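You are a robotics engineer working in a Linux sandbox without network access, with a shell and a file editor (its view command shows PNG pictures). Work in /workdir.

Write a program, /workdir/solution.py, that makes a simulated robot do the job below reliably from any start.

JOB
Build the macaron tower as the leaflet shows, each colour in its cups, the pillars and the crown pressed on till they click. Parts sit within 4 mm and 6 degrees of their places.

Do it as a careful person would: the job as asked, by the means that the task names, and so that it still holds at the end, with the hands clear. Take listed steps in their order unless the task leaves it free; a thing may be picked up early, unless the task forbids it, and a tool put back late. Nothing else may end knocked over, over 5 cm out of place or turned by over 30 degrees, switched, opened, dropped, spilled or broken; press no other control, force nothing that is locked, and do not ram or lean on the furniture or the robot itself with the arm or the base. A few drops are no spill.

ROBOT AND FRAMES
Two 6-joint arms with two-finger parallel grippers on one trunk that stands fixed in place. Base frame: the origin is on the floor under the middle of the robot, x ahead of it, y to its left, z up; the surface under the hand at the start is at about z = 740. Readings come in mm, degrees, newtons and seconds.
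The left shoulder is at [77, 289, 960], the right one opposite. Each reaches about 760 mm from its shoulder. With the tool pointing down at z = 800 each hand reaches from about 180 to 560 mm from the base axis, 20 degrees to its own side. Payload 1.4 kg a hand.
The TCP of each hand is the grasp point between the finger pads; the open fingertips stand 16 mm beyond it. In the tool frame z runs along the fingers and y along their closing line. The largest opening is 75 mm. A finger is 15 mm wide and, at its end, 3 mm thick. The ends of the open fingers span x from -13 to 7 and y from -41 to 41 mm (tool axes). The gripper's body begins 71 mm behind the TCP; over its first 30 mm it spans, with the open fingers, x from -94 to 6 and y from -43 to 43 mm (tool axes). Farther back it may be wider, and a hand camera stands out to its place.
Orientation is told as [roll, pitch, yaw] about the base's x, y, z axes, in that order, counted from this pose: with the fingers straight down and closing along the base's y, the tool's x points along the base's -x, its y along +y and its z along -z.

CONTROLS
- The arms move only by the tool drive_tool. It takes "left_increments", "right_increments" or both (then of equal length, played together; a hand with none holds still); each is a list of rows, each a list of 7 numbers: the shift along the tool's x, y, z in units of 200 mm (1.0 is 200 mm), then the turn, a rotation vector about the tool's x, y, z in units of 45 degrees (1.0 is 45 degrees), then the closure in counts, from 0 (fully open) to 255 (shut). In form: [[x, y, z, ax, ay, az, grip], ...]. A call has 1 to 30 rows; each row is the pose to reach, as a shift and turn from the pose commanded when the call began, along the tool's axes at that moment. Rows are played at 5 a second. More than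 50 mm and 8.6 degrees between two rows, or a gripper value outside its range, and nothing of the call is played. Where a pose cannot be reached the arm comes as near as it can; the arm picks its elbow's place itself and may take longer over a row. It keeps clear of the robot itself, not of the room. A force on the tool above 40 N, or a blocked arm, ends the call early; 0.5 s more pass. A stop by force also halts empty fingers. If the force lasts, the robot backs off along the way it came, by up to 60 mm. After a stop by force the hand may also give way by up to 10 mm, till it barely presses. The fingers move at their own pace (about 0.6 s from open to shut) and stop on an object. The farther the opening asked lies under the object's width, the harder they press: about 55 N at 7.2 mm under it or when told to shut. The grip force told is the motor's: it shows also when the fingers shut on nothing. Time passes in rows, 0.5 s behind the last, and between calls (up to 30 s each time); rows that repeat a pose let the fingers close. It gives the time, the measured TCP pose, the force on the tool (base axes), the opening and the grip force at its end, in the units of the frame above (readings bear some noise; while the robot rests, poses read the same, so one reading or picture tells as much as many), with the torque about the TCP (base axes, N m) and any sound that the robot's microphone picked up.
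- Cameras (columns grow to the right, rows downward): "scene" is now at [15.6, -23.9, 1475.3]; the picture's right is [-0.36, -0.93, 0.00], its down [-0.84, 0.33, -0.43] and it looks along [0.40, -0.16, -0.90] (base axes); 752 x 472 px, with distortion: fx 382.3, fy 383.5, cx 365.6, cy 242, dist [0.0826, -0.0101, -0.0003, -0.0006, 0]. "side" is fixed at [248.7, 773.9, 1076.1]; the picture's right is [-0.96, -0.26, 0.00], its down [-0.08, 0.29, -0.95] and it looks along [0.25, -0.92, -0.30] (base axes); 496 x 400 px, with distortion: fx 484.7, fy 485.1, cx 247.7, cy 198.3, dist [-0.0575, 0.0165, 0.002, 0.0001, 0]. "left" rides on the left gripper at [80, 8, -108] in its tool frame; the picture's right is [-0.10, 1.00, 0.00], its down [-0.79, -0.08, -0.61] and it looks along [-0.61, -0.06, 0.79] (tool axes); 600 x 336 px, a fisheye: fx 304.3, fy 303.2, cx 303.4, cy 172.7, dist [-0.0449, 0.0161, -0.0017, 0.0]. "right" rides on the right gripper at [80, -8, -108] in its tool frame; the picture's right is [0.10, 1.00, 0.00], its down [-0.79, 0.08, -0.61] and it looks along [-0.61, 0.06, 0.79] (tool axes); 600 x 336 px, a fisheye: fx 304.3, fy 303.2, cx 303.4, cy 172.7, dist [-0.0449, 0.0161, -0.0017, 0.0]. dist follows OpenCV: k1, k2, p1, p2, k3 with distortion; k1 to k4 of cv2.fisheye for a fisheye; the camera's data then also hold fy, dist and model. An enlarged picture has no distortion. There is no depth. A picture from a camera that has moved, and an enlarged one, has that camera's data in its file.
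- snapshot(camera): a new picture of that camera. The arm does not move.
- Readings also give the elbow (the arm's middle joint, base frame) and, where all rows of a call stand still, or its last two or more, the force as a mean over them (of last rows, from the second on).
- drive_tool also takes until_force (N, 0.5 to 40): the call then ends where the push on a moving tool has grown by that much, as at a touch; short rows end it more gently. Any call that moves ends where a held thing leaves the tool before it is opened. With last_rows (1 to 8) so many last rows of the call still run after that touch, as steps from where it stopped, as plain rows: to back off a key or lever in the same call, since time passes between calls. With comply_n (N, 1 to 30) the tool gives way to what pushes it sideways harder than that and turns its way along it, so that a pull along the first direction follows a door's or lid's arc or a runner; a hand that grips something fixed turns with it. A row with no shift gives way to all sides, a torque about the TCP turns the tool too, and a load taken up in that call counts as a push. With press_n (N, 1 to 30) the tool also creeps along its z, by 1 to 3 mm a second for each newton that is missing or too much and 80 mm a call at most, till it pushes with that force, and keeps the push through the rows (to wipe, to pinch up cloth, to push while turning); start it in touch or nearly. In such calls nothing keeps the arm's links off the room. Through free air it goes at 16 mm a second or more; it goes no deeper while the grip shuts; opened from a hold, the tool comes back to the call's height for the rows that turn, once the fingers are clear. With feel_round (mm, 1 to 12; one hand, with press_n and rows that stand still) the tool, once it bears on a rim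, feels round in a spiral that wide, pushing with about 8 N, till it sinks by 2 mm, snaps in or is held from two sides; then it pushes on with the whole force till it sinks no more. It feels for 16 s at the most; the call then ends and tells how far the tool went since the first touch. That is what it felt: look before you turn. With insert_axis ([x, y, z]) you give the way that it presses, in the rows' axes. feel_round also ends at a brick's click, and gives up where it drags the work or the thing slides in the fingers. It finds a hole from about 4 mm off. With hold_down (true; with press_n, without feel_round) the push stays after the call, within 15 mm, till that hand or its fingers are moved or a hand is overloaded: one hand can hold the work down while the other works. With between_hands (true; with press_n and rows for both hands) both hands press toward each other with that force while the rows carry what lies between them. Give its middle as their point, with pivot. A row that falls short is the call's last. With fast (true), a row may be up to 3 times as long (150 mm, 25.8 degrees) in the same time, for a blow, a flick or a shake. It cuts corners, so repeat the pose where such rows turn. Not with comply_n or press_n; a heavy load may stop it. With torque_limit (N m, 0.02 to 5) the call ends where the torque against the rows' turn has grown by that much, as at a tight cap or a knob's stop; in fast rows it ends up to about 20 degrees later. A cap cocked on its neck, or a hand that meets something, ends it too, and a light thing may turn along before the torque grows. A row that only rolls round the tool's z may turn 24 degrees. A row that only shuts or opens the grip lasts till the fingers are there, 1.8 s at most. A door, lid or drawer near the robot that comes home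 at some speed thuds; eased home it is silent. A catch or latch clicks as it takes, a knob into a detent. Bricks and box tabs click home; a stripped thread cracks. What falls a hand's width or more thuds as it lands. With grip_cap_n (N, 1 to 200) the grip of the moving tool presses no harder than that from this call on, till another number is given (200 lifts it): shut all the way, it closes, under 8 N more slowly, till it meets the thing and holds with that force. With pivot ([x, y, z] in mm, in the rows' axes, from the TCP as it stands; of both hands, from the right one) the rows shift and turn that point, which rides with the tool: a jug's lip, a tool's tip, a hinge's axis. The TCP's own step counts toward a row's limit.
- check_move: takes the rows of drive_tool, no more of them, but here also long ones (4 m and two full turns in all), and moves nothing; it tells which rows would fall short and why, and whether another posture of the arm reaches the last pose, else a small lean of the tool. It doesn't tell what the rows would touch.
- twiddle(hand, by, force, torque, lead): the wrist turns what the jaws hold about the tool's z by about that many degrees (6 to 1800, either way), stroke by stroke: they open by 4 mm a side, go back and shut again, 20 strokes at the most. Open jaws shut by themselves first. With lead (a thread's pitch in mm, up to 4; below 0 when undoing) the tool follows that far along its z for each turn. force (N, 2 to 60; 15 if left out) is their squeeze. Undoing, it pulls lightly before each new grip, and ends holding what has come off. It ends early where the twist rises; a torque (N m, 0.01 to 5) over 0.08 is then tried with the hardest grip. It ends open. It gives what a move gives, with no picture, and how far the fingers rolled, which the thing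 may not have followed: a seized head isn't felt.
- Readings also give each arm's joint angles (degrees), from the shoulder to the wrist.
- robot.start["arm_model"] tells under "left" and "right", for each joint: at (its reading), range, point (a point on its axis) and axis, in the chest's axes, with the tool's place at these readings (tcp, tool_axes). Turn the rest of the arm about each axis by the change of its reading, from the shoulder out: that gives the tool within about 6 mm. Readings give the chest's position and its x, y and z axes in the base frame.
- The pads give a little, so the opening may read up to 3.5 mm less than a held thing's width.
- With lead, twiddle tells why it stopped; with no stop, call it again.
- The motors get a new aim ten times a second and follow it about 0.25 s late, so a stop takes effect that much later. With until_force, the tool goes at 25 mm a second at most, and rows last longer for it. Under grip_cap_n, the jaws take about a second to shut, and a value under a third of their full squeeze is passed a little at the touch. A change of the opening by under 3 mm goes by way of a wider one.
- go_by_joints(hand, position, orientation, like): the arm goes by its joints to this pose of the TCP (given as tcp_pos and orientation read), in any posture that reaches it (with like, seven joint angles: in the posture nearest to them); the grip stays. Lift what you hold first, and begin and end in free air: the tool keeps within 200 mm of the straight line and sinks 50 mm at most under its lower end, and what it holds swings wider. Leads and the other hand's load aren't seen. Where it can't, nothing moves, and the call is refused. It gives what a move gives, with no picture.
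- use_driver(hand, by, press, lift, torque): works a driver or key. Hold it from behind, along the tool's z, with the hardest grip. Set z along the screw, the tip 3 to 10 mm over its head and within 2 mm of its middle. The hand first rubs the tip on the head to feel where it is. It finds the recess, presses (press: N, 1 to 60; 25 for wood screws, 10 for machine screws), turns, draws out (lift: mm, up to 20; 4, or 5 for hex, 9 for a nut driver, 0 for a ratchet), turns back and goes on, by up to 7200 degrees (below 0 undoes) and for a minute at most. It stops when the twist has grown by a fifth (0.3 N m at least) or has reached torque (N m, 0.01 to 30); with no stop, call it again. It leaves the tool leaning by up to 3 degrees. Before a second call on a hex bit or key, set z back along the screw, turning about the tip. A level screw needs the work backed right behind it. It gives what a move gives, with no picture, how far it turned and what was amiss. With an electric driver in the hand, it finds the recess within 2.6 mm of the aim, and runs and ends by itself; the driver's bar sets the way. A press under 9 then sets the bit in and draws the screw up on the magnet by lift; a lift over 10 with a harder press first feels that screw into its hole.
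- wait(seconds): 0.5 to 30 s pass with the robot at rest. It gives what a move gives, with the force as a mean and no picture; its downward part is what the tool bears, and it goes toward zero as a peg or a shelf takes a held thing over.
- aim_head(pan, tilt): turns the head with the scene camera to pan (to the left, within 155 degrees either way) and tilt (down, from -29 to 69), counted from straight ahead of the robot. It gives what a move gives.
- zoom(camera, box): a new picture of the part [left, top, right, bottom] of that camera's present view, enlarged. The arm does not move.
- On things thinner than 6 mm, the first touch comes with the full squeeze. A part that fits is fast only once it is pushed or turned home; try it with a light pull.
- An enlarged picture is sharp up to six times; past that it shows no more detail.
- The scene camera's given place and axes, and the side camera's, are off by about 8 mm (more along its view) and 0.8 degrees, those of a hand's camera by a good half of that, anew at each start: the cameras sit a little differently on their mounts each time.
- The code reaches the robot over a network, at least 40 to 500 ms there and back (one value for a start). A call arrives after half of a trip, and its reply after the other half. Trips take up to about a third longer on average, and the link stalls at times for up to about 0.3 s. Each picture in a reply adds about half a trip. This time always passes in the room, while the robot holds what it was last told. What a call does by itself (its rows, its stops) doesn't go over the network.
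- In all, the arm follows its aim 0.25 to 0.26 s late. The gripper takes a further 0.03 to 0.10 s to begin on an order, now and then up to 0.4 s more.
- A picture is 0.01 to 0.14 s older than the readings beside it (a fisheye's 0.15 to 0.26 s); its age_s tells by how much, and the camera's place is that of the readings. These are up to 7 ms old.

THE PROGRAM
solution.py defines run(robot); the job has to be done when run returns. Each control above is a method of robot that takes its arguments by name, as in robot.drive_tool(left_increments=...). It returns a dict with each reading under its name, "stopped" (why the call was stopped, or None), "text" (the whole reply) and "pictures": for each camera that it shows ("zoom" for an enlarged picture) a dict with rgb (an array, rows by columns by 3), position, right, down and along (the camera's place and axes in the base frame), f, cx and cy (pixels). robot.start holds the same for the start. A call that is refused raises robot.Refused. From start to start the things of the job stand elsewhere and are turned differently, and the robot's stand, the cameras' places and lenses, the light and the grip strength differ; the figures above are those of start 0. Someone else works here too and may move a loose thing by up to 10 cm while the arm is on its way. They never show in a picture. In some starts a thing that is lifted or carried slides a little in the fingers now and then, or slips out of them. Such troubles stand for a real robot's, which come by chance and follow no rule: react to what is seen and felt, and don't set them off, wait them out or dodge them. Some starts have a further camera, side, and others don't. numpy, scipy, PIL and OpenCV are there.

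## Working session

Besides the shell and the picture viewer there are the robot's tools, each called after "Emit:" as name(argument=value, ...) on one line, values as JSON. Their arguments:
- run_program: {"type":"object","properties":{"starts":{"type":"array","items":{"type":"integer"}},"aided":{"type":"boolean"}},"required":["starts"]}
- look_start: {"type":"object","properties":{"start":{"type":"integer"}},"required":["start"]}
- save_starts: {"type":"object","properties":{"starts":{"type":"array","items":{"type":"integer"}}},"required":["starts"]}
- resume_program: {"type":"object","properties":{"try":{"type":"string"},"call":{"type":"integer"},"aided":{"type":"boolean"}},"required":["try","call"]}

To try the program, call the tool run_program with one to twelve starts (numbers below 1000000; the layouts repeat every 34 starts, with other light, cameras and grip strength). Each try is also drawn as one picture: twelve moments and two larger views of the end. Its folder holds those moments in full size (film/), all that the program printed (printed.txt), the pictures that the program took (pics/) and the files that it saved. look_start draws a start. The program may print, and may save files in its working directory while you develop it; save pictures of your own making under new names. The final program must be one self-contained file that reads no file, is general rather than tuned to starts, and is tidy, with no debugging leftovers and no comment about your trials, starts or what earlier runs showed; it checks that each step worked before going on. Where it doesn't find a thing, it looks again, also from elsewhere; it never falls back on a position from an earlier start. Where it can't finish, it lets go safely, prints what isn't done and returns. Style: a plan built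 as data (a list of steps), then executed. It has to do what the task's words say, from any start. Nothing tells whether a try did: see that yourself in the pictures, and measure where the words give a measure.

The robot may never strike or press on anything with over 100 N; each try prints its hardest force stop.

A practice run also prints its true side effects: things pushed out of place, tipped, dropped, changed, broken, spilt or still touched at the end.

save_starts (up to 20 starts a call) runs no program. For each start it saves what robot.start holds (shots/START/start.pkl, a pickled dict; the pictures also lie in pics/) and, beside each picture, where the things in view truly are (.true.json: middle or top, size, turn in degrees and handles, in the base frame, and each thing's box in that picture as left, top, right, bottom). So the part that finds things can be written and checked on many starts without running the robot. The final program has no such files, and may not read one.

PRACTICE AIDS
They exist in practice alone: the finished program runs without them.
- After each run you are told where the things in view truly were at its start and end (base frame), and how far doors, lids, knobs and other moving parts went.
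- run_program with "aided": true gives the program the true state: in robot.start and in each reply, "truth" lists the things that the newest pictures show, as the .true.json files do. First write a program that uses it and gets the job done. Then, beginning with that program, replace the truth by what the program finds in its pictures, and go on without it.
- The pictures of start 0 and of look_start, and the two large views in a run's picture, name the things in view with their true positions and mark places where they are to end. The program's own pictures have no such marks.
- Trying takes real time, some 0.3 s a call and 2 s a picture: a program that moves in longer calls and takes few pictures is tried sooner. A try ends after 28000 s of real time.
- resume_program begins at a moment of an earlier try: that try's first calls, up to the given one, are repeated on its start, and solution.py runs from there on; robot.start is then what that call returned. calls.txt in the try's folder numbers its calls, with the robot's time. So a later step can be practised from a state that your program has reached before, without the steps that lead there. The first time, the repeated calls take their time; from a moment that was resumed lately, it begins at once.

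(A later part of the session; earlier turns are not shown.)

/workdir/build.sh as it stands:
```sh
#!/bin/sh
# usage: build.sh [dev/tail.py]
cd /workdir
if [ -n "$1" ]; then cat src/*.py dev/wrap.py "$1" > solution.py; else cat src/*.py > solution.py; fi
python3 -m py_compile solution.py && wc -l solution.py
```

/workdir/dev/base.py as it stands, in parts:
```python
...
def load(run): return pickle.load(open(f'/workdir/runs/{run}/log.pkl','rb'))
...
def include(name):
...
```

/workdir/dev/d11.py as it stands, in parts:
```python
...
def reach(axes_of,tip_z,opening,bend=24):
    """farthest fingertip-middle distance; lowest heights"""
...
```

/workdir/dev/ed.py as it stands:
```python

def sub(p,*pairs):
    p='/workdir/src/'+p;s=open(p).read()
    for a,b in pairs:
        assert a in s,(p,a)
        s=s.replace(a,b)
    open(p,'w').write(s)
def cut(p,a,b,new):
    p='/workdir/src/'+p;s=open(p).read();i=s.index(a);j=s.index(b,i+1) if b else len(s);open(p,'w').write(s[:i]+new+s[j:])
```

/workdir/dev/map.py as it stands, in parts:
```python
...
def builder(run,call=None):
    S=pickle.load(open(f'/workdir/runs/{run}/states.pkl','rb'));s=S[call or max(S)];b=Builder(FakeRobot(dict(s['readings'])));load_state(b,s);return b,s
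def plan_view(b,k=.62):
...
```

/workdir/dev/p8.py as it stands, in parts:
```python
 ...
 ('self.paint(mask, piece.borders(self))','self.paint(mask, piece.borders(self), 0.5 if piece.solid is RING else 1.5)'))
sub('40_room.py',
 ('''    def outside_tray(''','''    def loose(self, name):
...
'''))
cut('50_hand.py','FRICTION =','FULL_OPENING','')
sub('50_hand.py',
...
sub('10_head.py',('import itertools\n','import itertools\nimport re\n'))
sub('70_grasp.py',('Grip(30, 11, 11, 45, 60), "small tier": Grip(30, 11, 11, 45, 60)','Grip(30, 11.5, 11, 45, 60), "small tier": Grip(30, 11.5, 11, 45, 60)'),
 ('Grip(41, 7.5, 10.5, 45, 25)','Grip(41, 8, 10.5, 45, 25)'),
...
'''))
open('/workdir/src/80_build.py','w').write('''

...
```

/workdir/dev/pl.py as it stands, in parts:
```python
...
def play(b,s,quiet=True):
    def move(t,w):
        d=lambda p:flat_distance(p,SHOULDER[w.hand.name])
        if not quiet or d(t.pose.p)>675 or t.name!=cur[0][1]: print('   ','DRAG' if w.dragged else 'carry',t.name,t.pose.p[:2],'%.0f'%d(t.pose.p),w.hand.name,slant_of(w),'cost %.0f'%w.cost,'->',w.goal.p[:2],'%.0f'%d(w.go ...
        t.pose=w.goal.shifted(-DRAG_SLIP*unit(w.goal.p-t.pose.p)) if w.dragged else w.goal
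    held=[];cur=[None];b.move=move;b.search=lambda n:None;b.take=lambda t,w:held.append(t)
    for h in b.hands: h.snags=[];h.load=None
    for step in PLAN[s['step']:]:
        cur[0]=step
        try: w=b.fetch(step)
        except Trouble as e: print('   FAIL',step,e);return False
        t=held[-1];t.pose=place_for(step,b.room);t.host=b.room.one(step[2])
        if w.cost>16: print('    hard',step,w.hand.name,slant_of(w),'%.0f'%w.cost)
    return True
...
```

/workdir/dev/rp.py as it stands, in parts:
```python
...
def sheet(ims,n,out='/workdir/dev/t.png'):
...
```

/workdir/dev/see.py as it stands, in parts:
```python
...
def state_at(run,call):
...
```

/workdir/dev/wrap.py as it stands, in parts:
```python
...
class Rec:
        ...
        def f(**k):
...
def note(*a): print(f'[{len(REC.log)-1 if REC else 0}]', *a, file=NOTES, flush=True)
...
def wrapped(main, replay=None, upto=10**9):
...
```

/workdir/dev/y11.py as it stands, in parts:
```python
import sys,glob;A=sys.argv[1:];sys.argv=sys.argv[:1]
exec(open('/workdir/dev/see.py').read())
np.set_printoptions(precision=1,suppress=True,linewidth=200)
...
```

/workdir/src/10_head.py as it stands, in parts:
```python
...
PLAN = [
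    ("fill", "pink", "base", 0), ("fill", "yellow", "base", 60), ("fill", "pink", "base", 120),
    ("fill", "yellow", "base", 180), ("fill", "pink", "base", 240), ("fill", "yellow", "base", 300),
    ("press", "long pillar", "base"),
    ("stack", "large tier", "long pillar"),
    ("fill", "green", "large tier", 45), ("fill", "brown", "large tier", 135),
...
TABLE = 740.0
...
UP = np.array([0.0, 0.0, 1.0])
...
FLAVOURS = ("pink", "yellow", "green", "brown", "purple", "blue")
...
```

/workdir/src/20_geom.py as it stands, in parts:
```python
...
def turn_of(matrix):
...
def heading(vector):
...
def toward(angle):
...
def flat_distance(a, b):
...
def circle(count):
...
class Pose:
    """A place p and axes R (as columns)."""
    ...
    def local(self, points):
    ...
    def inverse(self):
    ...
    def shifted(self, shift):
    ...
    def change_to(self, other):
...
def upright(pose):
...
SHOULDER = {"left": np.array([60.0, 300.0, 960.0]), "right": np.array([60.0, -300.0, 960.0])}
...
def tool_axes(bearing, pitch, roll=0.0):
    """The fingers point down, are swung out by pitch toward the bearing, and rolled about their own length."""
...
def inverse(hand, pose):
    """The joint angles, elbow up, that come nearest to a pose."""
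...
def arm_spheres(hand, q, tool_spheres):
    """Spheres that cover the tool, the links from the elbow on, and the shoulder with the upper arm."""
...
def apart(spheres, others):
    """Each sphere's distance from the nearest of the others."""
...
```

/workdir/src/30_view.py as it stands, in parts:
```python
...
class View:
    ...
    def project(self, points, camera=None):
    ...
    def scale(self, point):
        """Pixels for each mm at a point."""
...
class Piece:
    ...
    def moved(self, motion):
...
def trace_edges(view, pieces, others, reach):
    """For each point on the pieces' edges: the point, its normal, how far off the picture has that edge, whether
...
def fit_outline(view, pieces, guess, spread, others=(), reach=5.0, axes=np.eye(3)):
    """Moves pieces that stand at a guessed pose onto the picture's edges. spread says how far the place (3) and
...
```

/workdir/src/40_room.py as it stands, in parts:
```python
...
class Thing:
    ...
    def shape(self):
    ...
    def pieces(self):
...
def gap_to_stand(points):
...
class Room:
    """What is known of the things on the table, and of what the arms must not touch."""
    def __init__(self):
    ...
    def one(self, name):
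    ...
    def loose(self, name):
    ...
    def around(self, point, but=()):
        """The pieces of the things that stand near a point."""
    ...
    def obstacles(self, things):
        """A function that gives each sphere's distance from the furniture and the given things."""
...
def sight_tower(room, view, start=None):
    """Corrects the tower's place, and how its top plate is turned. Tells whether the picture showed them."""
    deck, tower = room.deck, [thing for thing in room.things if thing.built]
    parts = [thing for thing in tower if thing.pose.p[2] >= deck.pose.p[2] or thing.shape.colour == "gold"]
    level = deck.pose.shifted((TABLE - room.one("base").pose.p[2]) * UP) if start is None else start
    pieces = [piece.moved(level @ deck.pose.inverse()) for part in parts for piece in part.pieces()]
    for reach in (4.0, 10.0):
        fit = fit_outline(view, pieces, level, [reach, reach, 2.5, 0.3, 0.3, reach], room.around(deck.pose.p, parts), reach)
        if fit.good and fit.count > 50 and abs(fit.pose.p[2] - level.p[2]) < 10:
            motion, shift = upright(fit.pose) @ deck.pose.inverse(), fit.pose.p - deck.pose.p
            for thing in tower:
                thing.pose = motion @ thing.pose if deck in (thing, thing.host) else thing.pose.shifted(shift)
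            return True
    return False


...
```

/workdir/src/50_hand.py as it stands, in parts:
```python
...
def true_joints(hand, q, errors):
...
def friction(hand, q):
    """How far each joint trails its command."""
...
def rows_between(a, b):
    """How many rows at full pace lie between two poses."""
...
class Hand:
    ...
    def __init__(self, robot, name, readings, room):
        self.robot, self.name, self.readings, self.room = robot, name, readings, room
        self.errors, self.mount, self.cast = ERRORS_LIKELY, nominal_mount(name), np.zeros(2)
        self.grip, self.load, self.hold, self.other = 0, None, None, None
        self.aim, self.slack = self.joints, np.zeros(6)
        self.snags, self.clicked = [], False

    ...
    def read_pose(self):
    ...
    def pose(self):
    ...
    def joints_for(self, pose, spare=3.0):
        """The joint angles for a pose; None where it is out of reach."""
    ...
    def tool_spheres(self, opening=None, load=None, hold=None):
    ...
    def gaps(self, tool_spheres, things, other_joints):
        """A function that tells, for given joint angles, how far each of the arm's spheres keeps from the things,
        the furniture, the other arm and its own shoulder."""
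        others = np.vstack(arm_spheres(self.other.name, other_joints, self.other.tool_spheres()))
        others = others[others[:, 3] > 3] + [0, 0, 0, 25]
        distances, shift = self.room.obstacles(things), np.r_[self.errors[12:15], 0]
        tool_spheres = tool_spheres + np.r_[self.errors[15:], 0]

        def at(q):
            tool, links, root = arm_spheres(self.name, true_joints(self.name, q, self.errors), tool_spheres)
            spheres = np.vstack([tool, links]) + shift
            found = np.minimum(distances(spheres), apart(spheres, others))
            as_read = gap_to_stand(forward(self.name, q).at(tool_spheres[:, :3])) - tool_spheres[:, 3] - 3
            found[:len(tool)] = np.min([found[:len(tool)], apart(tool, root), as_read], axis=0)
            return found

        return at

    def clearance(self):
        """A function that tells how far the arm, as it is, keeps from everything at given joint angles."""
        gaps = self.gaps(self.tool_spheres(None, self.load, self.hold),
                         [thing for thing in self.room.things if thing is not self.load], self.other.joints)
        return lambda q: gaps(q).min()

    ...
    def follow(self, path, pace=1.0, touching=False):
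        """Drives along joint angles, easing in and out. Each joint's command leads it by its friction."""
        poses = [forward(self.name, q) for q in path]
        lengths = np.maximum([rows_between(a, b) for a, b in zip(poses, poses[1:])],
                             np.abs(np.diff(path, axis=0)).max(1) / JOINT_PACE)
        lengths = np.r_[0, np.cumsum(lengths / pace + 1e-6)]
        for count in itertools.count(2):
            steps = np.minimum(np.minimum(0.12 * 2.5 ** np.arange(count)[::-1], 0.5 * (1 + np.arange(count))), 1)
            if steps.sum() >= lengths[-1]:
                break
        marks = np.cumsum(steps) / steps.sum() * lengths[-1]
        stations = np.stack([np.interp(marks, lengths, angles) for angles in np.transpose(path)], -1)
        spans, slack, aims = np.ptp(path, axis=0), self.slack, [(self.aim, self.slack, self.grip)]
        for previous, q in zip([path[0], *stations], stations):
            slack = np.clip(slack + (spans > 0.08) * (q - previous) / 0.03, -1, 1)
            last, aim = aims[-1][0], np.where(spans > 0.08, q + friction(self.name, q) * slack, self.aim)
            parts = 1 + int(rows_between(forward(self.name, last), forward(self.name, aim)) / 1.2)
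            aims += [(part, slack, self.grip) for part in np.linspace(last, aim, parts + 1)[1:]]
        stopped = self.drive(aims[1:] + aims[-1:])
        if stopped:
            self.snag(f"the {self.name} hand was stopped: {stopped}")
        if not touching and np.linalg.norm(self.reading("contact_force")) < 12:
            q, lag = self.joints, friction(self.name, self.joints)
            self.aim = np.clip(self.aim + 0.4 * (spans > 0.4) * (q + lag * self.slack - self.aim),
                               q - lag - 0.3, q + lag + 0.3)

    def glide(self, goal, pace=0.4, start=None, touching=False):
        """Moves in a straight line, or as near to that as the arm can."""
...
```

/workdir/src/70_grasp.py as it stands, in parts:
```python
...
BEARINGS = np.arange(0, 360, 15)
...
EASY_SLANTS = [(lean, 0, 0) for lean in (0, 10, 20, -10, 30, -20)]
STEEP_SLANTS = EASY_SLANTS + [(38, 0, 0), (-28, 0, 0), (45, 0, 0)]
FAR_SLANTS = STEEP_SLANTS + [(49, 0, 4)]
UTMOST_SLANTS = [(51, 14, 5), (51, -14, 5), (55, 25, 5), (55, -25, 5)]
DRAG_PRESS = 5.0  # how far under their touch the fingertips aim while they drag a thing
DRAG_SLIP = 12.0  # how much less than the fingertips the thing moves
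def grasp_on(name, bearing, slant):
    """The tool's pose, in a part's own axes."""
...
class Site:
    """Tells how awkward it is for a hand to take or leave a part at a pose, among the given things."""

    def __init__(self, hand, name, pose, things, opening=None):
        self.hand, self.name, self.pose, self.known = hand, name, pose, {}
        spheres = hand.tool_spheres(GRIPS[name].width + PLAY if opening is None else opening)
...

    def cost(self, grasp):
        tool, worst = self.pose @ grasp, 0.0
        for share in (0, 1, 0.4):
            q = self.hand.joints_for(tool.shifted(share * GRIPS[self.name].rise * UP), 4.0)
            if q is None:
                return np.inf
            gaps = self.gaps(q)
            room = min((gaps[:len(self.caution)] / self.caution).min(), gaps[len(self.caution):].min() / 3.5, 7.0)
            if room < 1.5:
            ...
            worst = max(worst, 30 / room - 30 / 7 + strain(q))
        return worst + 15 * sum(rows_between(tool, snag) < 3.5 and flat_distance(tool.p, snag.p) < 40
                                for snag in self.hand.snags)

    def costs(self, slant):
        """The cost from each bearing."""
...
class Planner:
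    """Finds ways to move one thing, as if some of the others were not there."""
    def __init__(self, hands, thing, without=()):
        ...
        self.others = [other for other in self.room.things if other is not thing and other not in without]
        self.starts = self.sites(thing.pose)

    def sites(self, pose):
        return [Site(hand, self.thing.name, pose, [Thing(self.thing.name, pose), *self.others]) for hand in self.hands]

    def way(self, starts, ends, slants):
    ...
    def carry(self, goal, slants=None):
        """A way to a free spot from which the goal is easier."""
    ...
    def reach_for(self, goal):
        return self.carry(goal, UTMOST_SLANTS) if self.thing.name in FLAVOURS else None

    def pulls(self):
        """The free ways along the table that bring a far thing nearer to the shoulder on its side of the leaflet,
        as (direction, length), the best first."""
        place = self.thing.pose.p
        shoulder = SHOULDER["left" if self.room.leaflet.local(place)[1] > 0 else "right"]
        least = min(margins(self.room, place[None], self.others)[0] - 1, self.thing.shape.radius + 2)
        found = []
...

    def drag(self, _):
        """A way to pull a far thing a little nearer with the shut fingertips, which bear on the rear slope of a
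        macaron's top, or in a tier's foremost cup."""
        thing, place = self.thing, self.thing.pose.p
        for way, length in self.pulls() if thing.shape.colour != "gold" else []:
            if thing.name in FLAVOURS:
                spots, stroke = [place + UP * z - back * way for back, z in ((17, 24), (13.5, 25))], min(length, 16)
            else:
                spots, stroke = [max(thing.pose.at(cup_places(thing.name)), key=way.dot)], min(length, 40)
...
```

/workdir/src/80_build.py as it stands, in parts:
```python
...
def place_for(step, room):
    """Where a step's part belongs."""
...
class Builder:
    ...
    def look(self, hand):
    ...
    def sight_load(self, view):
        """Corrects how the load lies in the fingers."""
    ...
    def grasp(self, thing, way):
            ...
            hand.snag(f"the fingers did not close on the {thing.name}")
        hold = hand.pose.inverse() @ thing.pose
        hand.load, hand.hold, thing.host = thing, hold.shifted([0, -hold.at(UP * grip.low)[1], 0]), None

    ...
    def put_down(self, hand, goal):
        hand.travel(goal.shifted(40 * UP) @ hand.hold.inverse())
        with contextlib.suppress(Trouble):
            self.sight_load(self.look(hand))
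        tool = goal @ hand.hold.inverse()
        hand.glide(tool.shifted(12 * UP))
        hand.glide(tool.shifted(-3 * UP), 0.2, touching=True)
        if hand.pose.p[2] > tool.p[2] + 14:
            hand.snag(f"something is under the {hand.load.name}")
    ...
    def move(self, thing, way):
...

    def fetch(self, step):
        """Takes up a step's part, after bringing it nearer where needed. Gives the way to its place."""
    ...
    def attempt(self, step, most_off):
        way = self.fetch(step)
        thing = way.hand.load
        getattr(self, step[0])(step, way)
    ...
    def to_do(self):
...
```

```bash
cd /workdir && cat > dev/y12.py <<'E'
import sys,glob;A=sys.argv[1:];sys.argv=sys.argv[:1]
exec(open('/workdir/dev/see.py').read())
np.set_printoptions(precision=1,suppress=True,linewidth=200)
run=A[0];ims=[]
for c in map(int,A[1:]):
    b,v,e=state_at(run,c);room=b.room
    deck=room.deck;parts=[t for t in room.things if t.built and (t.pose.p[2]>=deck.pose.p[2] or t.shape.colour=='gold')]
    level=deck.pose.shifted((TABLE-room.one('base').pose.p[2])*UP);pieces=[p.moved(level@deck.pose.inverse()) for t in parts for p in t.pieces()]
    others=room.around(deck.pose.p,parts);f=fit_outline(v,pieces,level,[4,4,2.5,.3,.3,4],others,4.)
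    print(c,level.change_to(f.pose),f.visible,f.count,[(t.name,deck.pose.local(t.pose.p)) for t in parts])
    k=4;im=cv2.resize(v.rgb[...,::-1].clip(0,255).astype('u1'),None,fx=k,fy=k,interpolation=cv2.INTER_CUBIC)
    pts,nor,off,vis,shown,ring=trace_edges(v,pieces,others,4*v.scale(level.p));u=v.project(pts)
    for a,n,o,vi,s in zip(u,nor,off,vis,shown):
        if vi or s: cv2.circle(im,tuple(((a+.5)*k).astype(int).tolist()),2,(0,0,255),-1)
        if s: cv2.circle(im,tuple(((a+n*o+.5)*k).astype(int).tolist()),2,(0,255,0),-1)
    ims.append(im[:600,700:1600])
sheet(ims,2)
E
python3 dev/y12.py 031_start29 806 830
```

```text
806 [ 1.7 -0.7 -1.8  0.1  0.   0.5] 154 116 [('small tier', array([0., 0., 0.])), ('long pillar', array([   0. ,   -0. , -112.5])), ('purple', array([37.4, 20.7,  5. ])), ('purple', array([-36.7,  21.6,   4.9])), ('crown', array([ 0.,  0., 22.])), ('purple', array([ -1. , -42.3,   5.2])), ('short pillar', array([  0.,  -0., -38.]))]
830 [ 2.3 -1.1 -1.7  0.   0.1  0.4] 147 38 [('small tier', array([0., 0., 0.])), ('long pillar', array([   0. ,   -0. , -112.5])), ('purple', array([35.1, 21.2,  5. ])), ('purple', array([-34.5,  22.1,   4.9])), ('crown', array([ 0.,  0., 22.])), ('purple', array([ -0.9, -43.3,   5.2])), ('short pillar', array([  0.,  -0., -38.]))]
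```

View /workdir/dev/t.png

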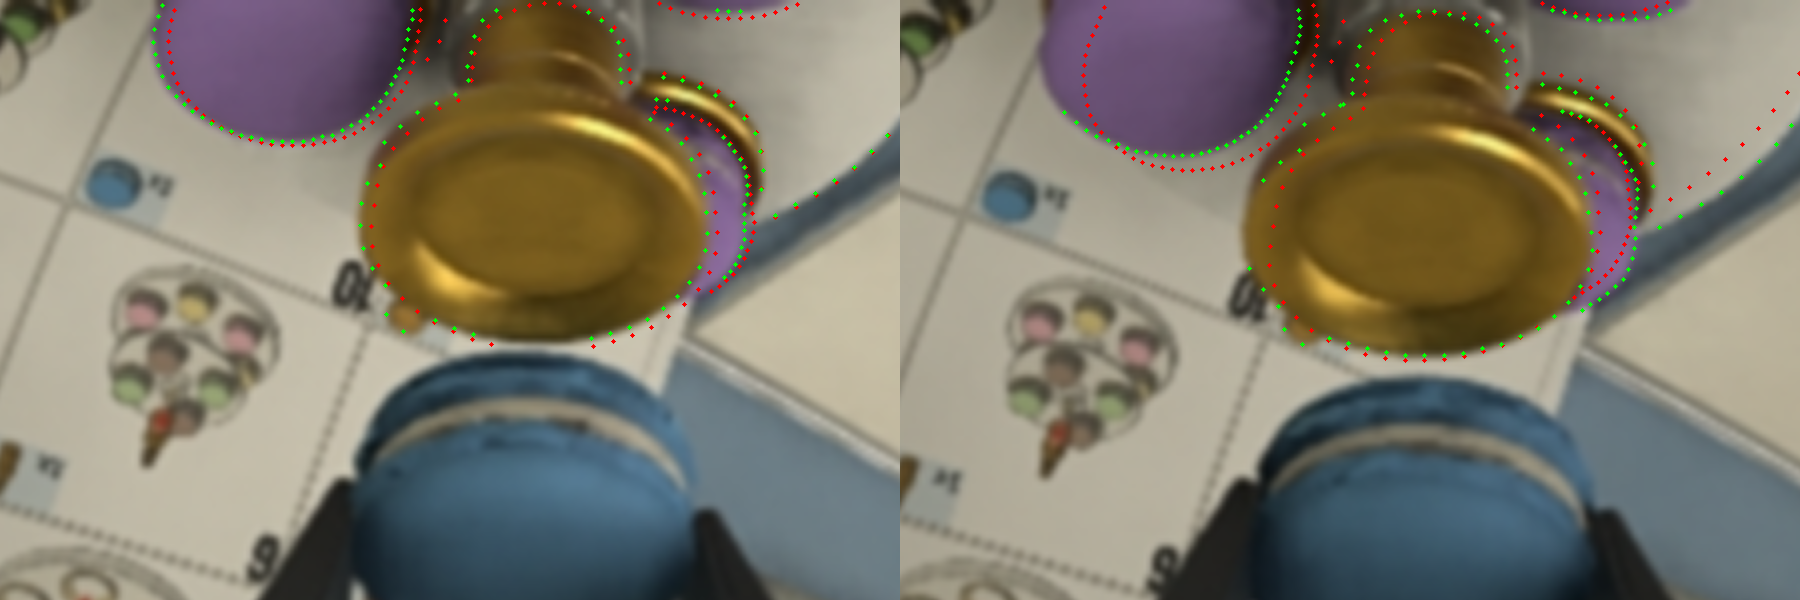

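```bash
cd /workdir && mkdir -p bak/src_6 && cp src/* bak/src_6/ && cat > dev/x.py <<'E'
from ed import *
sub('40_room.py',('''thing.pose = motion @ thing.pose if deck in (thing, thing.host) else thing.pose.shifted(shift)''',
 '''thing.pose = upright(motion @ thing.pose) if deck in (thing, thing.host) else thing.pose.shifted(shift)'''))
sub('50_hand.py',
('self.aim, self.slack = self.joints, np.zeros(6)\n        self.snags','self.aim, self.slack, self.lead = self.joints, np.zeros(6), np.zeros(6)\n        self.snags'),
('''            last, aim = aims[-1][0], np.where(spans > 0.08, q + friction(self.name, q) * slack, self.aim)''',
 '''            last, aim = aims[-1][0], np.where(spans > 0.08, q + self.lead + friction(self.name, q) * slack, self.aim)'''),
('''            q, lag = self.joints, friction(self.name, self.joints)
            self.aim = np.clip(self.aim + 0.4 * (spans > 0.4) * (q + lag * self.slack - self.aim),
                               q - lag - 0.3, q + lag + 0.3)
''','''            self.lead = 0.85 * self.lead + 0.35 * (spans > 0.4) * np.clip(path[-1] - self.joints, -1, 1)
'''),
('''Each joint's command leads it by its friction."""''','''Each joint's command leads it by its friction, and by
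        what it has lately fallen short."""'''),
)
cut('50_hand.py','        others = np.vstack(arm_spheres(self.other.name','    def clearance','''        others = np.vstack(arm_spheres(self.other.name, other_joints, self.other.tool_spheres()))
        others = others[others[:, 3] > 3] + [0, 0, 0, 32]
        distances, shift = self.room.obstacles(things), np.r_[self.errors[12:15], 0]
        true_spheres = tool_spheres + np.r_[self.errors[15:], 0]

        def at(q):
            true = np.vstack(arm_spheres(self.name, true_joints(self.name, q, self.errors), true_spheres)[:2]) + shift
            tool, links, root = arm_spheres(self.name, q, tool_spheres)      # the robot guards itself by its readings
            own = np.minimum(apart(tool, root), gap_to_stand(tool[:, :3]) - tool[:, 3] - 3)
            return np.min([distances(true), apart(np.vstack([tool, links]), others),
                           np.r_[own, np.full(len(links), np.inf)]], axis=0)

        return at

''')
sub('70_grasp.py',
('''    def __init__(self, hand, name, pose, things, opening=None):
        self.hand, self.name, self.pose, self.known = hand, name, pose, {}''',
'''    def __init__(self, hand, name, pose, things, opening=None, least_bend=0.0):
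        self.hand, self.name, self.pose, self.least_bend, self.known = hand, name, pose, least_bend, {}'''),
('''        tool, worst = self.pose @ grasp, 0.0
''','''        tool, worst = self.pose @ grasp, 0.0
        snags = sum(rows_between(tool, snag) < 3.5 and flat_distance(tool.p, snag.p) < 40 for snag in self.hand.snags)
'''),
('''            if q is None:
                return np.inf
            gaps = self.gaps(q)''','''            if q is None or q[2] < self.least_bend or snags > 2:
                return np.inf
            gaps = self.gaps(q)'''),
('''        return worst + 15 * sum(rows_between(tool, snag) < 3.5 and flat_distance(tool.p, snag.p) < 40
                                for snag in self.hand.snags)''','''        return worst + 15 * snags'''),
('''UTMOST_SLANTS = [(51, 14, 5)''','''UTMOST_SLANTS = FAR_SLANTS + [(51, 14, 5)'''),
('''DRAG_PRESS = 5.0 ''','''SURE_BEND = 36.0  # with a straighter elbow a grasp may miss
# Where the fingertips bear on a macaron to drag it: behind its middle, beyond it, and above its underside.
DRAG_SPOTS = ((27, 5, 17), (22, 3, 22), (17, 0, 24), (13.5, 0, 25))
DRAG_PRESS = 5.0 '''),
('''        self.starts = self.sites(thing.pose)

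    def sites(self, pose):
        return [Site(hand, self.thing.name, pose, [Thing(self.thing.name, pose), *self.others]) for hand in self.hands]
''','''        self.starts = self.sites(thing.pose, SURE_BEND)

    def sites(self, pose, least_bend=0.0):
        things = [Thing(self.thing.name, pose), *self.others]
        return [Site(hand, self.thing.name, pose, things, least_bend=least_bend) for hand in self.hands]
'''),
('''        return self.carry(goal, UTMOST_SLANTS) if self.thing.name in FLAVOURS else None
''','''        """Like carry, but at the very end of the arms' reach."""
        self.starts = self.sites(self.thing.pose)
        return self.carry(goal, UTMOST_SLANTS if self.thing.name in FLAVOURS else STEEP_SLANTS)
'''),
('''                spots, stroke = [place + UP * z - back * way for back, z in ((17, 24), (13.5, 25))], min(length, 16)
''','''                spots = [place - behind * way + beyond * toward(heading(place - shoulder)) + UP * z
                         for behind, beyond, z in DRAG_SPOTS]
                stroke = min(length, 16)
'''),
('''    def pulls(self):
        """The free ways along the table that bring a far thing nearer to the shoulder on its side of the leaflet,
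        as (direction, length), the best first."""
        place = self.thing.pose.p
        shoulder = SHOULDER["left" if self.room.leaflet.local(place)[1] > 0 else "right"]
''','''    def pulls(self, shoulder):
        """The free ways along the table that bring a far thing nearer to a shoulder, as (direction, length), the
        best first."""
        place = self.thing.pose.p
'''),
('''        for way, length in self.pulls() if thing.shape.colour != "gold" else []:''',
'''        shoulder = SHOULDER["left" if self.room.leaflet.local(place)[1] > 0 else "right"]
        for way, length in self.pulls(shoulder) if thing.shape.colour != "gold" else []:'''),
('''which bear on the rear slope of a
        macaron's top, or in a tier's foremost cup."""''','''which bear on the rear of a macaron,
        or in a tier's foremost cup."""'''),
)
sub('80_build.py',
('''        hold = hand.pose.inverse() @ thing.pose
''','''        jolt = hand.pose.p - grasp.p
        hold = hand.pose.inverse() @ thing.pose.shifted(jolt - np.clip(jolt, -8, 8))
'''),
('''        with contextlib.suppress(Trouble):
            self.sight_load(self.look(hand))
        tool = goal @ hand.hold.inverse()
        hand.glide(tool.shifted(12 * UP))
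        hand.glide(tool.shifted(-3 * UP), 0.2, touching=True)
''','''        depth = 12
        with contextlib.suppress(Trouble):
            self.sight_load(self.look(hand))
            depth = 3
        tool = goal @ hand.hold.inverse()
        hand.glide(tool.shifted(12 * UP))
        hand.glide(tool.shifted(-depth * UP), 0.2, touching=True)
'''),
('''    def fetch(self, step):''','''    def make_room(self):
        """Carries away whatever the growing tower would put out of reach."""
        future = Room()
        future.things.append(self.room.one("base"))
        for step in PLAN:
            goal = place_for(step, future)
            for thing in self.room.loose(step[1]) if step in self.to_do[1:] else []:
                if flat_distance(thing.pose.p, goal.p) < 200 + thing.shape.radius:
                    planner = Planner(self.hands, thing)
                    planner.others += future.things
                    hemmed_in = planner.sites(thing.pose)
                    way = not planner.way(hemmed_in, hemmed_in, EASY_SLANTS) and planner.carry(goal)
                    if way:
                        self.move(thing, way)
            future.things.append(Thing(step[1], goal))

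    def fetch(self, step):'''),
('''        way = self.fetch(step)
        thing = way.hand.load''','''        if step[0] != "fill":
            self.make_room()
        way = self.fetch(step)
        thing = way.hand.load'''),
)
E
cd dev; python3 x.py; cd ..; sed -i 's/^        cur\[0\]=step/        cur[0]=step;b.done={x:b.room.one("base") for x in PLAN[:PLAN.index(step)]}\n        if step[0]!="fill": b.make_room()/' dev/pl.py; ./build.sh dev/full.py; cat dev/base.py | head -12; for r in 10 14; do grep -m1 STEP runs/031_start$r/notes.txt; done; grep "STEP 4" runs/031_start23/notes.txt
```

```text
2150 solution.py
import glob,pickle,json,sys
exec("".join(open(f).read() for f in sorted(glob.glob("/workdir/src/*.py"))+["/workdir/dev/wrap.py"]))
def outline_of(view,n,p):
    P=pieces_of(n,p);pts,N,o,vis,sh,r=trace_edges(view,P,[],2.0);return p.local(pts[vis|sh]),N[vis|sh]
np.set_printoptions(precision=2,suppress=True,linewidth=200)
def load(run): return pickle.load(open(f'/workdir/runs/{run}/log.pkl','rb'))
def truth(s):
    T={}
    for f in glob.glob(f'/workdir/shots/{s%34}/pics/*.true.json'):
        for t in json.load(open(f))['things']: T[(t['name'],tuple(t['centre']))]=t
    return [(n.replace(' display macaron','').replace('tower ',''),Pose([*c[:2],t['foot_top_z'][0]],about_z(t['yaw']))) for (n,c),t in T.items()]
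def readpose(l,h): return Pose(l[h+'_tcp_pos'],Rotation.from_euler('xyz',l[h+'_orientation'],degrees=True).as_matrix()@TOOL_DOWN)
[46] STEP 0 ('fill', 'pink', 'base', 0) t 87.1
[48] STEP 0 ('fill', 'pink', 'base', 0) t 108.7
[125] STEP 4 ('fill', 'pink', 'base', 240) t 258.3
```

```bash
cd /workdir && sed -i 's/s=S\[call or max(S)\]/s=S[min(S) if call==0 else call or max(S)]/' dev/map.py && (timeout 560 python3 dev/pl.py 031_start10:0 031_start14:0 031_start17:0 031_start23:0 031_start29:0 031_start5:0 031_start4:0 031_start7:0 > /tmp/p1.txt 2>&1 & timeout 560 python3 dev/pl.py 031_start8:0 031_start9:0 031_start13:0 031_start15:0 030_start11:0 030_start12:0 030_start21:0 030_start6:0 030_start3:0 > /tmp/p2.txt 2>&1; wait); cat /tmp/p1.txt /tmp/p2.txt | cut -c1-120
```

```text
031_start10:0
    carry purple [ 198. -189.] 177 right lean 10 tilt 0 cost 5 -> [ 327. -428.] 296
    17 s
031_start14:0
   FAIL ('press', 'long pillar', 'base') the long pillar is out of reach
    13 s
031_start17:0
    DRAG pink [729. -49.] 714 right lean 57 tilt -57 cost 16 -> [709. -30.] 703
    DRAG pink [718. -38.] 708 right lean 57 tilt -52 cost 17 -> [710. -11.] 712
    DRAG pink [714. -23.] 710 right lean 57 tilt -52 cost 21 -> [710.   5.] 718
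    DRAG pink [711.  -7.] 720 left lean 63 tilt -57 cost 10 -> [708.  21.] 705
    DRAG pink [709.   9.] 712 left lean 57 tilt 52 cost 8 -> [706.  37.] 697
    DRAG pink [707.  25.] 703 left lean 50 tilt 50 cost 5 -> [707.  53.] 693
    DRAG pink [707.  41.] 697 left lean 50 tilt 50 cost 4 -> [707.  69.] 687
    DRAG pink [707.  57.] 691 left lean 50 tilt -50 cost 5 -> [704.  85.] 679
    DRAG pink [705.  73.] 684 left lean 42 tilt 42 cost 4 -> [705. 101.] 675
    carry pink [705.  89.] 679 left lean 49 tilt 0 cost 17 -> [383.  20.] 427
    DRAG yellow [726. 142.] 685 left lean 57 tilt -57 cost 1 -> [702. 156.] 658
    DRAG small tier [ 675. -656.] 711 right lean 42 tilt 42 cost 3 -> [ 634. -625.] 660
    37 s
031_start23:0
    DRAG pink [738. -42.] 725 right lean 57 tilt -57 cost 18 -> [738. -14.] 736
    carry green [640.  56.] 630 left lean 38 tilt 0 cost 10 -> [383.  -8.] 446
    DRAG pink [738. -26.] 731 right lean 57 tilt -52 cost 24 -> [738.   2.] 742
    DRAG pink [738. -10.] 745 left lean 68 tilt 68 cost 10 -> [730.  17.] 727
    DRAG pink [733.   6.] 735 left lean 68 tilt 68 cost 14 -> [711.  23.] 708
    DRAG pink [721.  16.] 719 left lean 63 tilt 63 cost 4 -> [701.  35.] 693
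    DRAG pink [709.  27.] 704 left lean 57 tilt 57 cost 3 -> [702.  54.] 688
    DRAG pink [705.  42.] 695 left lean 57 tilt 57 cost 2 -> [702.  70.] 682
    DRAG pink [703.  58.] 687 left lean 57 tilt 57 cost 2 -> [700.  86.] 674
    DRAG pink [701.  74.] 680 left lean 57 tilt 57 cost 2 -> [697. 102.] 668
    DRAG yellow [741. 109.] 707 left lean 57 tilt -57 cost 15 -> [715. 119.] 679
    DRAG yellow [726. 115.] 691 left lean 57 tilt 52 cost 21 -> [700. 126.] 663
    carry yellow [711. 121.] 675 left lean 49 tilt 0 cost 19 -> [ 523. -148.] 644
    113 s
031_start29:0
    DRAG pink [769. 291.] 709 left lean 57 tilt 52 cost 9 -> [741. 291.] 681
    DRAG pink [753. 291.] 693 left lean 50 tilt 50 cost 5 -> [729. 291.] 669
    carry pink [741. 291.] 681 left lean 49 tilt 0 cost 14 -> [ 355. -232.] 608
    hard ('fill', 'green', 'large tier', 45) right lean 30 tilt 0 21
    DRAG green [776. 142.] 733 left lean 68 tilt 61 cost 12 -> [749. 149.] 705
    DRAG green [761. 146.] 717 left lean 63 tilt -63 cost 11 -> [736. 160.] 691
    DRAG green [747. 154.] 702 left lean 57 tilt -57 cost 3 -> [729. 164.] 683
    DRAG green [740. 158.] 694 left lean 50 tilt -50 cost 2 -> [740. 186.] 689
    DRAG green [740. 174.] 691 left lean 50 tilt 50 cost 2 -> [740. 202.] 687
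    DRAG green [740. 190.] 689 left lean 50 tilt 50 cost 2 -> [740. 218.] 685
    DRAG green [740. 206.] 686 left lean 50 tilt 50 cost 1 -> [740. 234.] 683
    carry green [740. 222.] 684 left lean 49 tilt 0 cost 14 -> [383.  -8.] 446
    26 s
031_start5:0
    21 s
031_start4:0
    DRAG green [722.  88.] 695 left lean 57 tilt -57 cost 2 -> [699. 105.] 668
    carry green [709.  98.] 680 left lean 49 tilt 0 cost 13 -> [ 299. -148.] 508
    22 s
031_start7:0
    10 s
031_start8:0
    DRAG small tier [ 630. -661.] 675 right lean 42 tilt 42 cost 3 -> [ 610. -641.] 648
    18 s
031_start9:0
    carry pink [676.  -4.] 683 right lean 49 tilt 0 cost 14 -> [467. -64.] 470
    15 s
031_start13:0
    16 s
031_start15:0
    hard ('fill', 'yellow', 'base', 180) right lean 30 tilt 0 17
    17 s
030_start11:0
    DRAG green [749. 126.] 711 left lean 57 tilt -57 cost 3 -> [742. 153.] 698
    DRAG green [745. 142.] 703 left lean 57 tilt -57 cost 2 -> [742. 169.] 694
    carry green [743. 158.] 698 left lean 51 tilt -11 cost 23 -> [327.  -8.] 408
    DRAG brown [773. 196.] 721 left lean 63 tilt -63 cost 13 -> [745. 199.] 693
    DRAG brown [757. 198.] 705 left lean 57 tilt -57 cost 3 -> [735. 215.] 680
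    DRAG brown [744. 208.] 691 left lean 50 tilt -50 cost 2 -> [741. 235.] 684
    DRAG brown [742. 224.] 687 left lean 50 tilt -50 cost 2 -> [742. 252.] 684
    carry brown [742. 240.] 685 left lean 49 tilt 0 cost 13 -> [327.  -8.] 408
    DRAG small tier [ 740. -609.] 747 right lean 50 tilt 50 cost 4 -> [ 691. -589.] 695
    DRAG small tier [ 703. -594.] 707 right lean 42 tilt 42 cost 3 -> [ 661. -562.] 656
    34 s
030_start12:0
    DRAG yellow [731. 126.] 693 left lean 57 tilt 57 cost 2 -> [704. 133.] 665
    carry yellow [716. 130.] 677 left lean 49 tilt 0 cost 13 -> [383.  20.] 427
    DRAG small tier [ 708. -646.] 735 right lean 57 tilt 57 cost 5 -> [ 663. -620.] 683
    DRAG small tier [ 673. -626.] 695 right lean 42 tilt 42 cost 3 -> [ 635. -597.] 647
    26 s
030_start21:0
    DRAG brown [723.  -4.] 730 left lean 63 tilt 63 cost 8 -> [704.  16.] 703
    DRAG brown [712.   8.] 715 left lean 63 tilt 63 cost 8 -> [692.  28.] 688
    DRAG brown [701.  19.] 700 left lean 57 tilt -57 cost 2 -> [694.  46.] 683
    DRAG brown [697.  35.] 690 left lean 57 tilt 57 cost 2 -> [693.  62.] 676
    DRAG brown [695.  50.] 682 left lean 50 tilt 50 cost 1 -> [691.  78.] 669
    21 s
030_start6:0
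    DRAG brown [759. 144.] 716 left lean 63 tilt -63 cost 11 -> [734. 158.] 689
    DRAG brown [745. 152.] 701 left lean 50 tilt -50 cost 2 -> [738. 179.] 688
    DRAG brown [741. 167.] 693 left lean 50 tilt -50 cost 2 -> [737. 195.] 685
    carry brown [739. 183.] 689 left lean 49 tilt 0 cost 15 -> [383.  -8.] 446
    33 s
030_start3:0
    12 s
```

```bash
cd /workdir && cat > dev/x.py <<'E'
from ed import *
sub('80_build.py',('''        if step[0] != "fill":
            self.make_room()
''','''        self.make_room()
'''))
E
cd dev; python3 x.py; cd ..; sed -i 's/^        if step\[0\]!="fill": b.make_room()/        b.make_room()/' dev/pl.py; python3 dev/pl.py 031_start14:0; cat > dev/y13.py <<'E'
exec(open('/workdir/dev/base.py').read());include('map')
np.set_printoptions(precision=0,suppress=True,linewidth=200)
b,s=builder('031_start14',0);t=b.room.one('long pillar');print(t.pose.p,b.room.one('base').pose.p)
P=Planner(b.hands,t);S=P.starts[0];h=S.hand
for lean in (20,10,0,-10,-20,-28,-36,-45):
  o=[]
  for be in BEARINGS:
    q=h.joints_for(t.pose@grasp_on(t.name,be,(lean,0,0)),4.)
    if q is not None:
        g=S.gaps(q);r=g[:len(S.caution)]/S.caution;o.append((round(min(r.min(),g[len(S.caution):].min()/3.5),1),int(be),int(r.argmin())))
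  print(lean,[(float(a),b_,c) for a,b_,c in sorted(o)[::-1][:3]],S.costs((lean,0,0)).min())
print(h.tool_spheres(40)[[0,15,28,29,30,31,62,63,64,65,70,71,73,74,78,79]])
E
python3 dev/y13.py
```

```text
031_start14:0
   FAIL ('press', 'long pillar', 'base') the long pillar is out of reach
    17 s
[ 172. -270.  740.] [ 311. -277.  740.]
20 [(-14.7, 120, 23), (-17.6, 75, 12), (-17.8, 105, 12)] inf
10 [(-8.2, 0, 79), (-10.1, 345, 43), (-12.1, 15, 79)] inf
0 [(-6.2, 345, 43), (-10.3, 0, 79), (-11.6, 330, 43)] inf
-10 [(-3.5, 345, 79), (-7.8, 0, 79), (-8.2, 330, 43)] inf
-20 [(-3.4, 345, 32), (-4.6, 0, 79), (-5.6, 15, 79)] inf
-28 [(-1.1, 0, 32), (-3.7, 15, 1), (-6.2, 345, 32)] inf
-36 [(-3.4, 0, 32), (-6.3, 15, 1), (-8.6, 345, 32)] inf
-45 [(-5.7, 0, 32), (-8.9, 15, 1), (-10.9, 345, 32)] inf
[[   7.   20.   16.    0.]
 [  -1.   23.   16.    0.]
 [ -65.   44.  -54.    4.]
 [ -94.   20.  -52.    4.]
 [ -94.   42.  -54.    4.]
 [   7.  -20.   16.    0.]
 [ -78.  -28.  -86.   20.]
 [ -78.    0.  -86.   20.]
 [ -78.   28.  -86.   20.]
 [ -44.  -28.  -86.   20.]
 [ -10.   28.  -86.   20.]
 [ -44.    0. -115.   35.]
 [ -44.    0. -175.   35.]
 [   0.    0. -119.    8.]
 [  60.    0. -119.    8.]
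 [  91.  -11. -120.   16.]]
```

```bash
cd /workdir && ls shots/14/pics; python3 - <<'E'
import cv2,glob,numpy as np
a=cv2.imread(glob.glob('shots/14/pics/*scene.png')[0]);ims=[cv2.resize(a,None,fx=1.3,fy=1.3)]
f=glob.glob('runs/031_start14/film/00*')[0];b=cv2.imread(f);print(b.shape);ims.append(cv2.resize(b,(int(b.shape[1]*ims[0].shape[0]/b.shape[0]),ims[0].shape[0])))
cv2.imwrite('dev/t.png',np.hstack(ims))
E
```

```text
000_left.json
000_left.png
000_left.true.json
000_right.json
000_right.png
000_right.true.json
000_scene.json
000_scene.png
000_scene.true.json
000_side.json
000_side.png
000_side.true.json
(400, 640, 3)
```

View /workdir/dev/t.png

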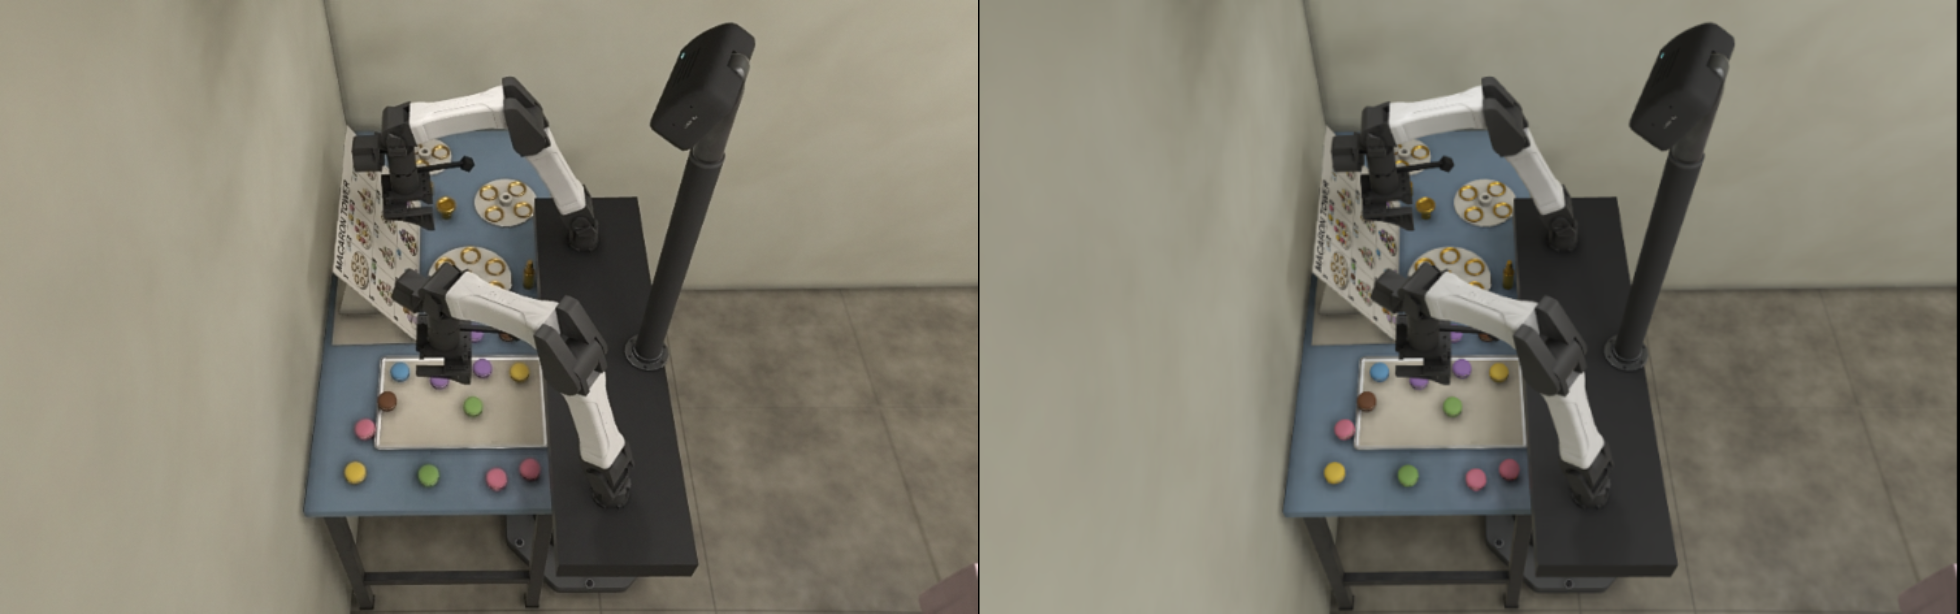

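```bash
cd /workdir && cat > dev/y14.py <<'E'
import cv2,json,numpy as np,sys
ims=[]
for s,cam in((14,'scene'),(14,'side'),(0,'side'),(3,'side')):
    try: j=json.load(open(f'/workdir/shots/{s}/pics/000_{cam}.json'))
    except Exception as e: print(e);continue
    im=cv2.imread(f'/workdir/shots/{s}/pics/000_{cam}.png');k=2;im=cv2.resize(im,None,fx=k,fy=k,interpolation=cv2.INTER_CUBIC);im=(255*(im/255.)**.6).astype('u1')
    R=np.array([j['right'],j['down'],j['along']]);K=np.array([[j['f'],0,j['cx']],[0,j.get('fy',j['f']),j['cy']],[0,0,1]]);print(s,cam,j['position'])
    def P(p):
        l=(np.array(p,float)-j['position'])@R.T;return (cv2.projectPoints(l,np.zeros(3),np.zeros(3),K,np.array(j.get('dist') or [0]*5,float))[0][:,0]+.5)*k-.5
    for z,c in((852,(0,0,255)),(822,(0,255,0)),(792,(255,0,0))):
        for a,b in(((155,435,z),(-100,435,z)),((155,435,z),(155,-435,z))):
            for u in P(np.linspace(a,b,30)):
                if abs(u).max()<3000: cv2.circle(im,tuple(u.astype(int).tolist()),1,c,-1)
    ims.append(cv2.resize(im[-800:,-992:] if cam=='side' else im[-500:,600:1220],(992,800)))
while len(ims)%2: ims.append(ims[0]*0)
cv2.imwrite('/workdir/dev/t.png',np.vstack([np.hstack(ims[i:i+2]) for i in range(0,len(ims),2)])[:800])
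E
python3 dev/y14.py
```

```text
14 scene [297.7, 903.8, 2283.1]
14 side [-49.7, -279.3, 1915.9]
0 side [248.7, 773.9, 1076.1]
3 side [433.1, 783.4, 1121.1]
```

View /workdir/dev/t.png

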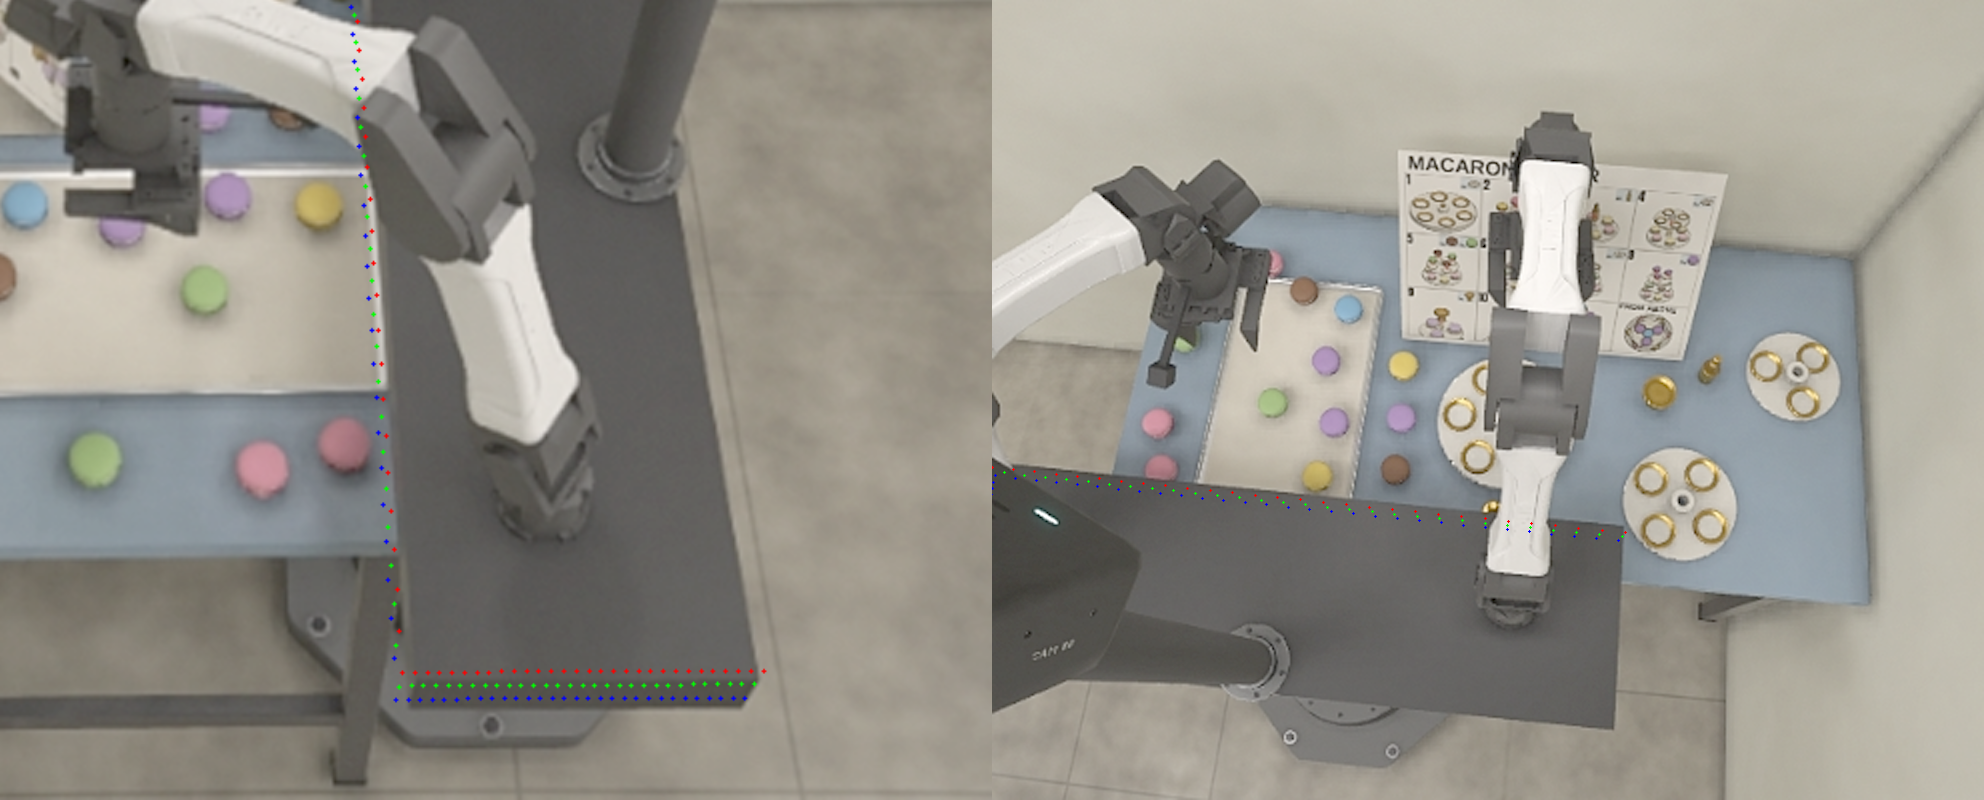

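```bash
cd /workdir && cat > dev/t40.py <<'E'
def main(robot):
    b=Builder(robot);h=b.hands[0];O=h.read_pose.inverse()
    def ask(poses):
        rows=[[*map(float,(O@p).p/200),*map(float,turn_of((O@p).R)/45),120] for p in poses]
        return robot.check_move(right_increments=rows)['text']
    for y,bear,lean,z in((-270,0,-28,775),(-270,0,-20,775),(-270,0,-38,775),(-270,0,-28,755),(-150,30,-28,755),(-150,0,-20,755),(-150,0,-10,755),(-20,0,-20,755),(-270,0,-10,775),(-270,0,-28,820)):
        xs=np.arange(230,120,-4.);R=tool_axes(bear,lean)
        t=ask([Pose([260,y,900],R)]+[Pose([x,y,z],R) for x in xs]);m=re.findall(r'row (\d+)',t)
        n=int(m[0]) if m else None;x=xs[max(n-2,0)] if n else None
        if n:
            q=inverse('right',Pose([x,y,z],R));tool,links,root=arm_spheres('right',q,h.tool_spheres(40));g=gap_to_stand(tool[:,:3])-tool[:,3];a=apart(tool,root)
            note(y,bear,lean,z,'first short x',x,'my stand gap %.0f (%d) root %.0f (%d)'%(g.min(),g.argmin(),a.min(),a.argmin()),q,t[-330:-120] if lean==-28 and z==775 else re.findall(r'\((row.*?);',t)[:1])
        else: note(y,bear,lean,z,'all free')
run=wrapped(main)
E
./build.sh dev/t40.py
```

```text
2097 solution.py
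```

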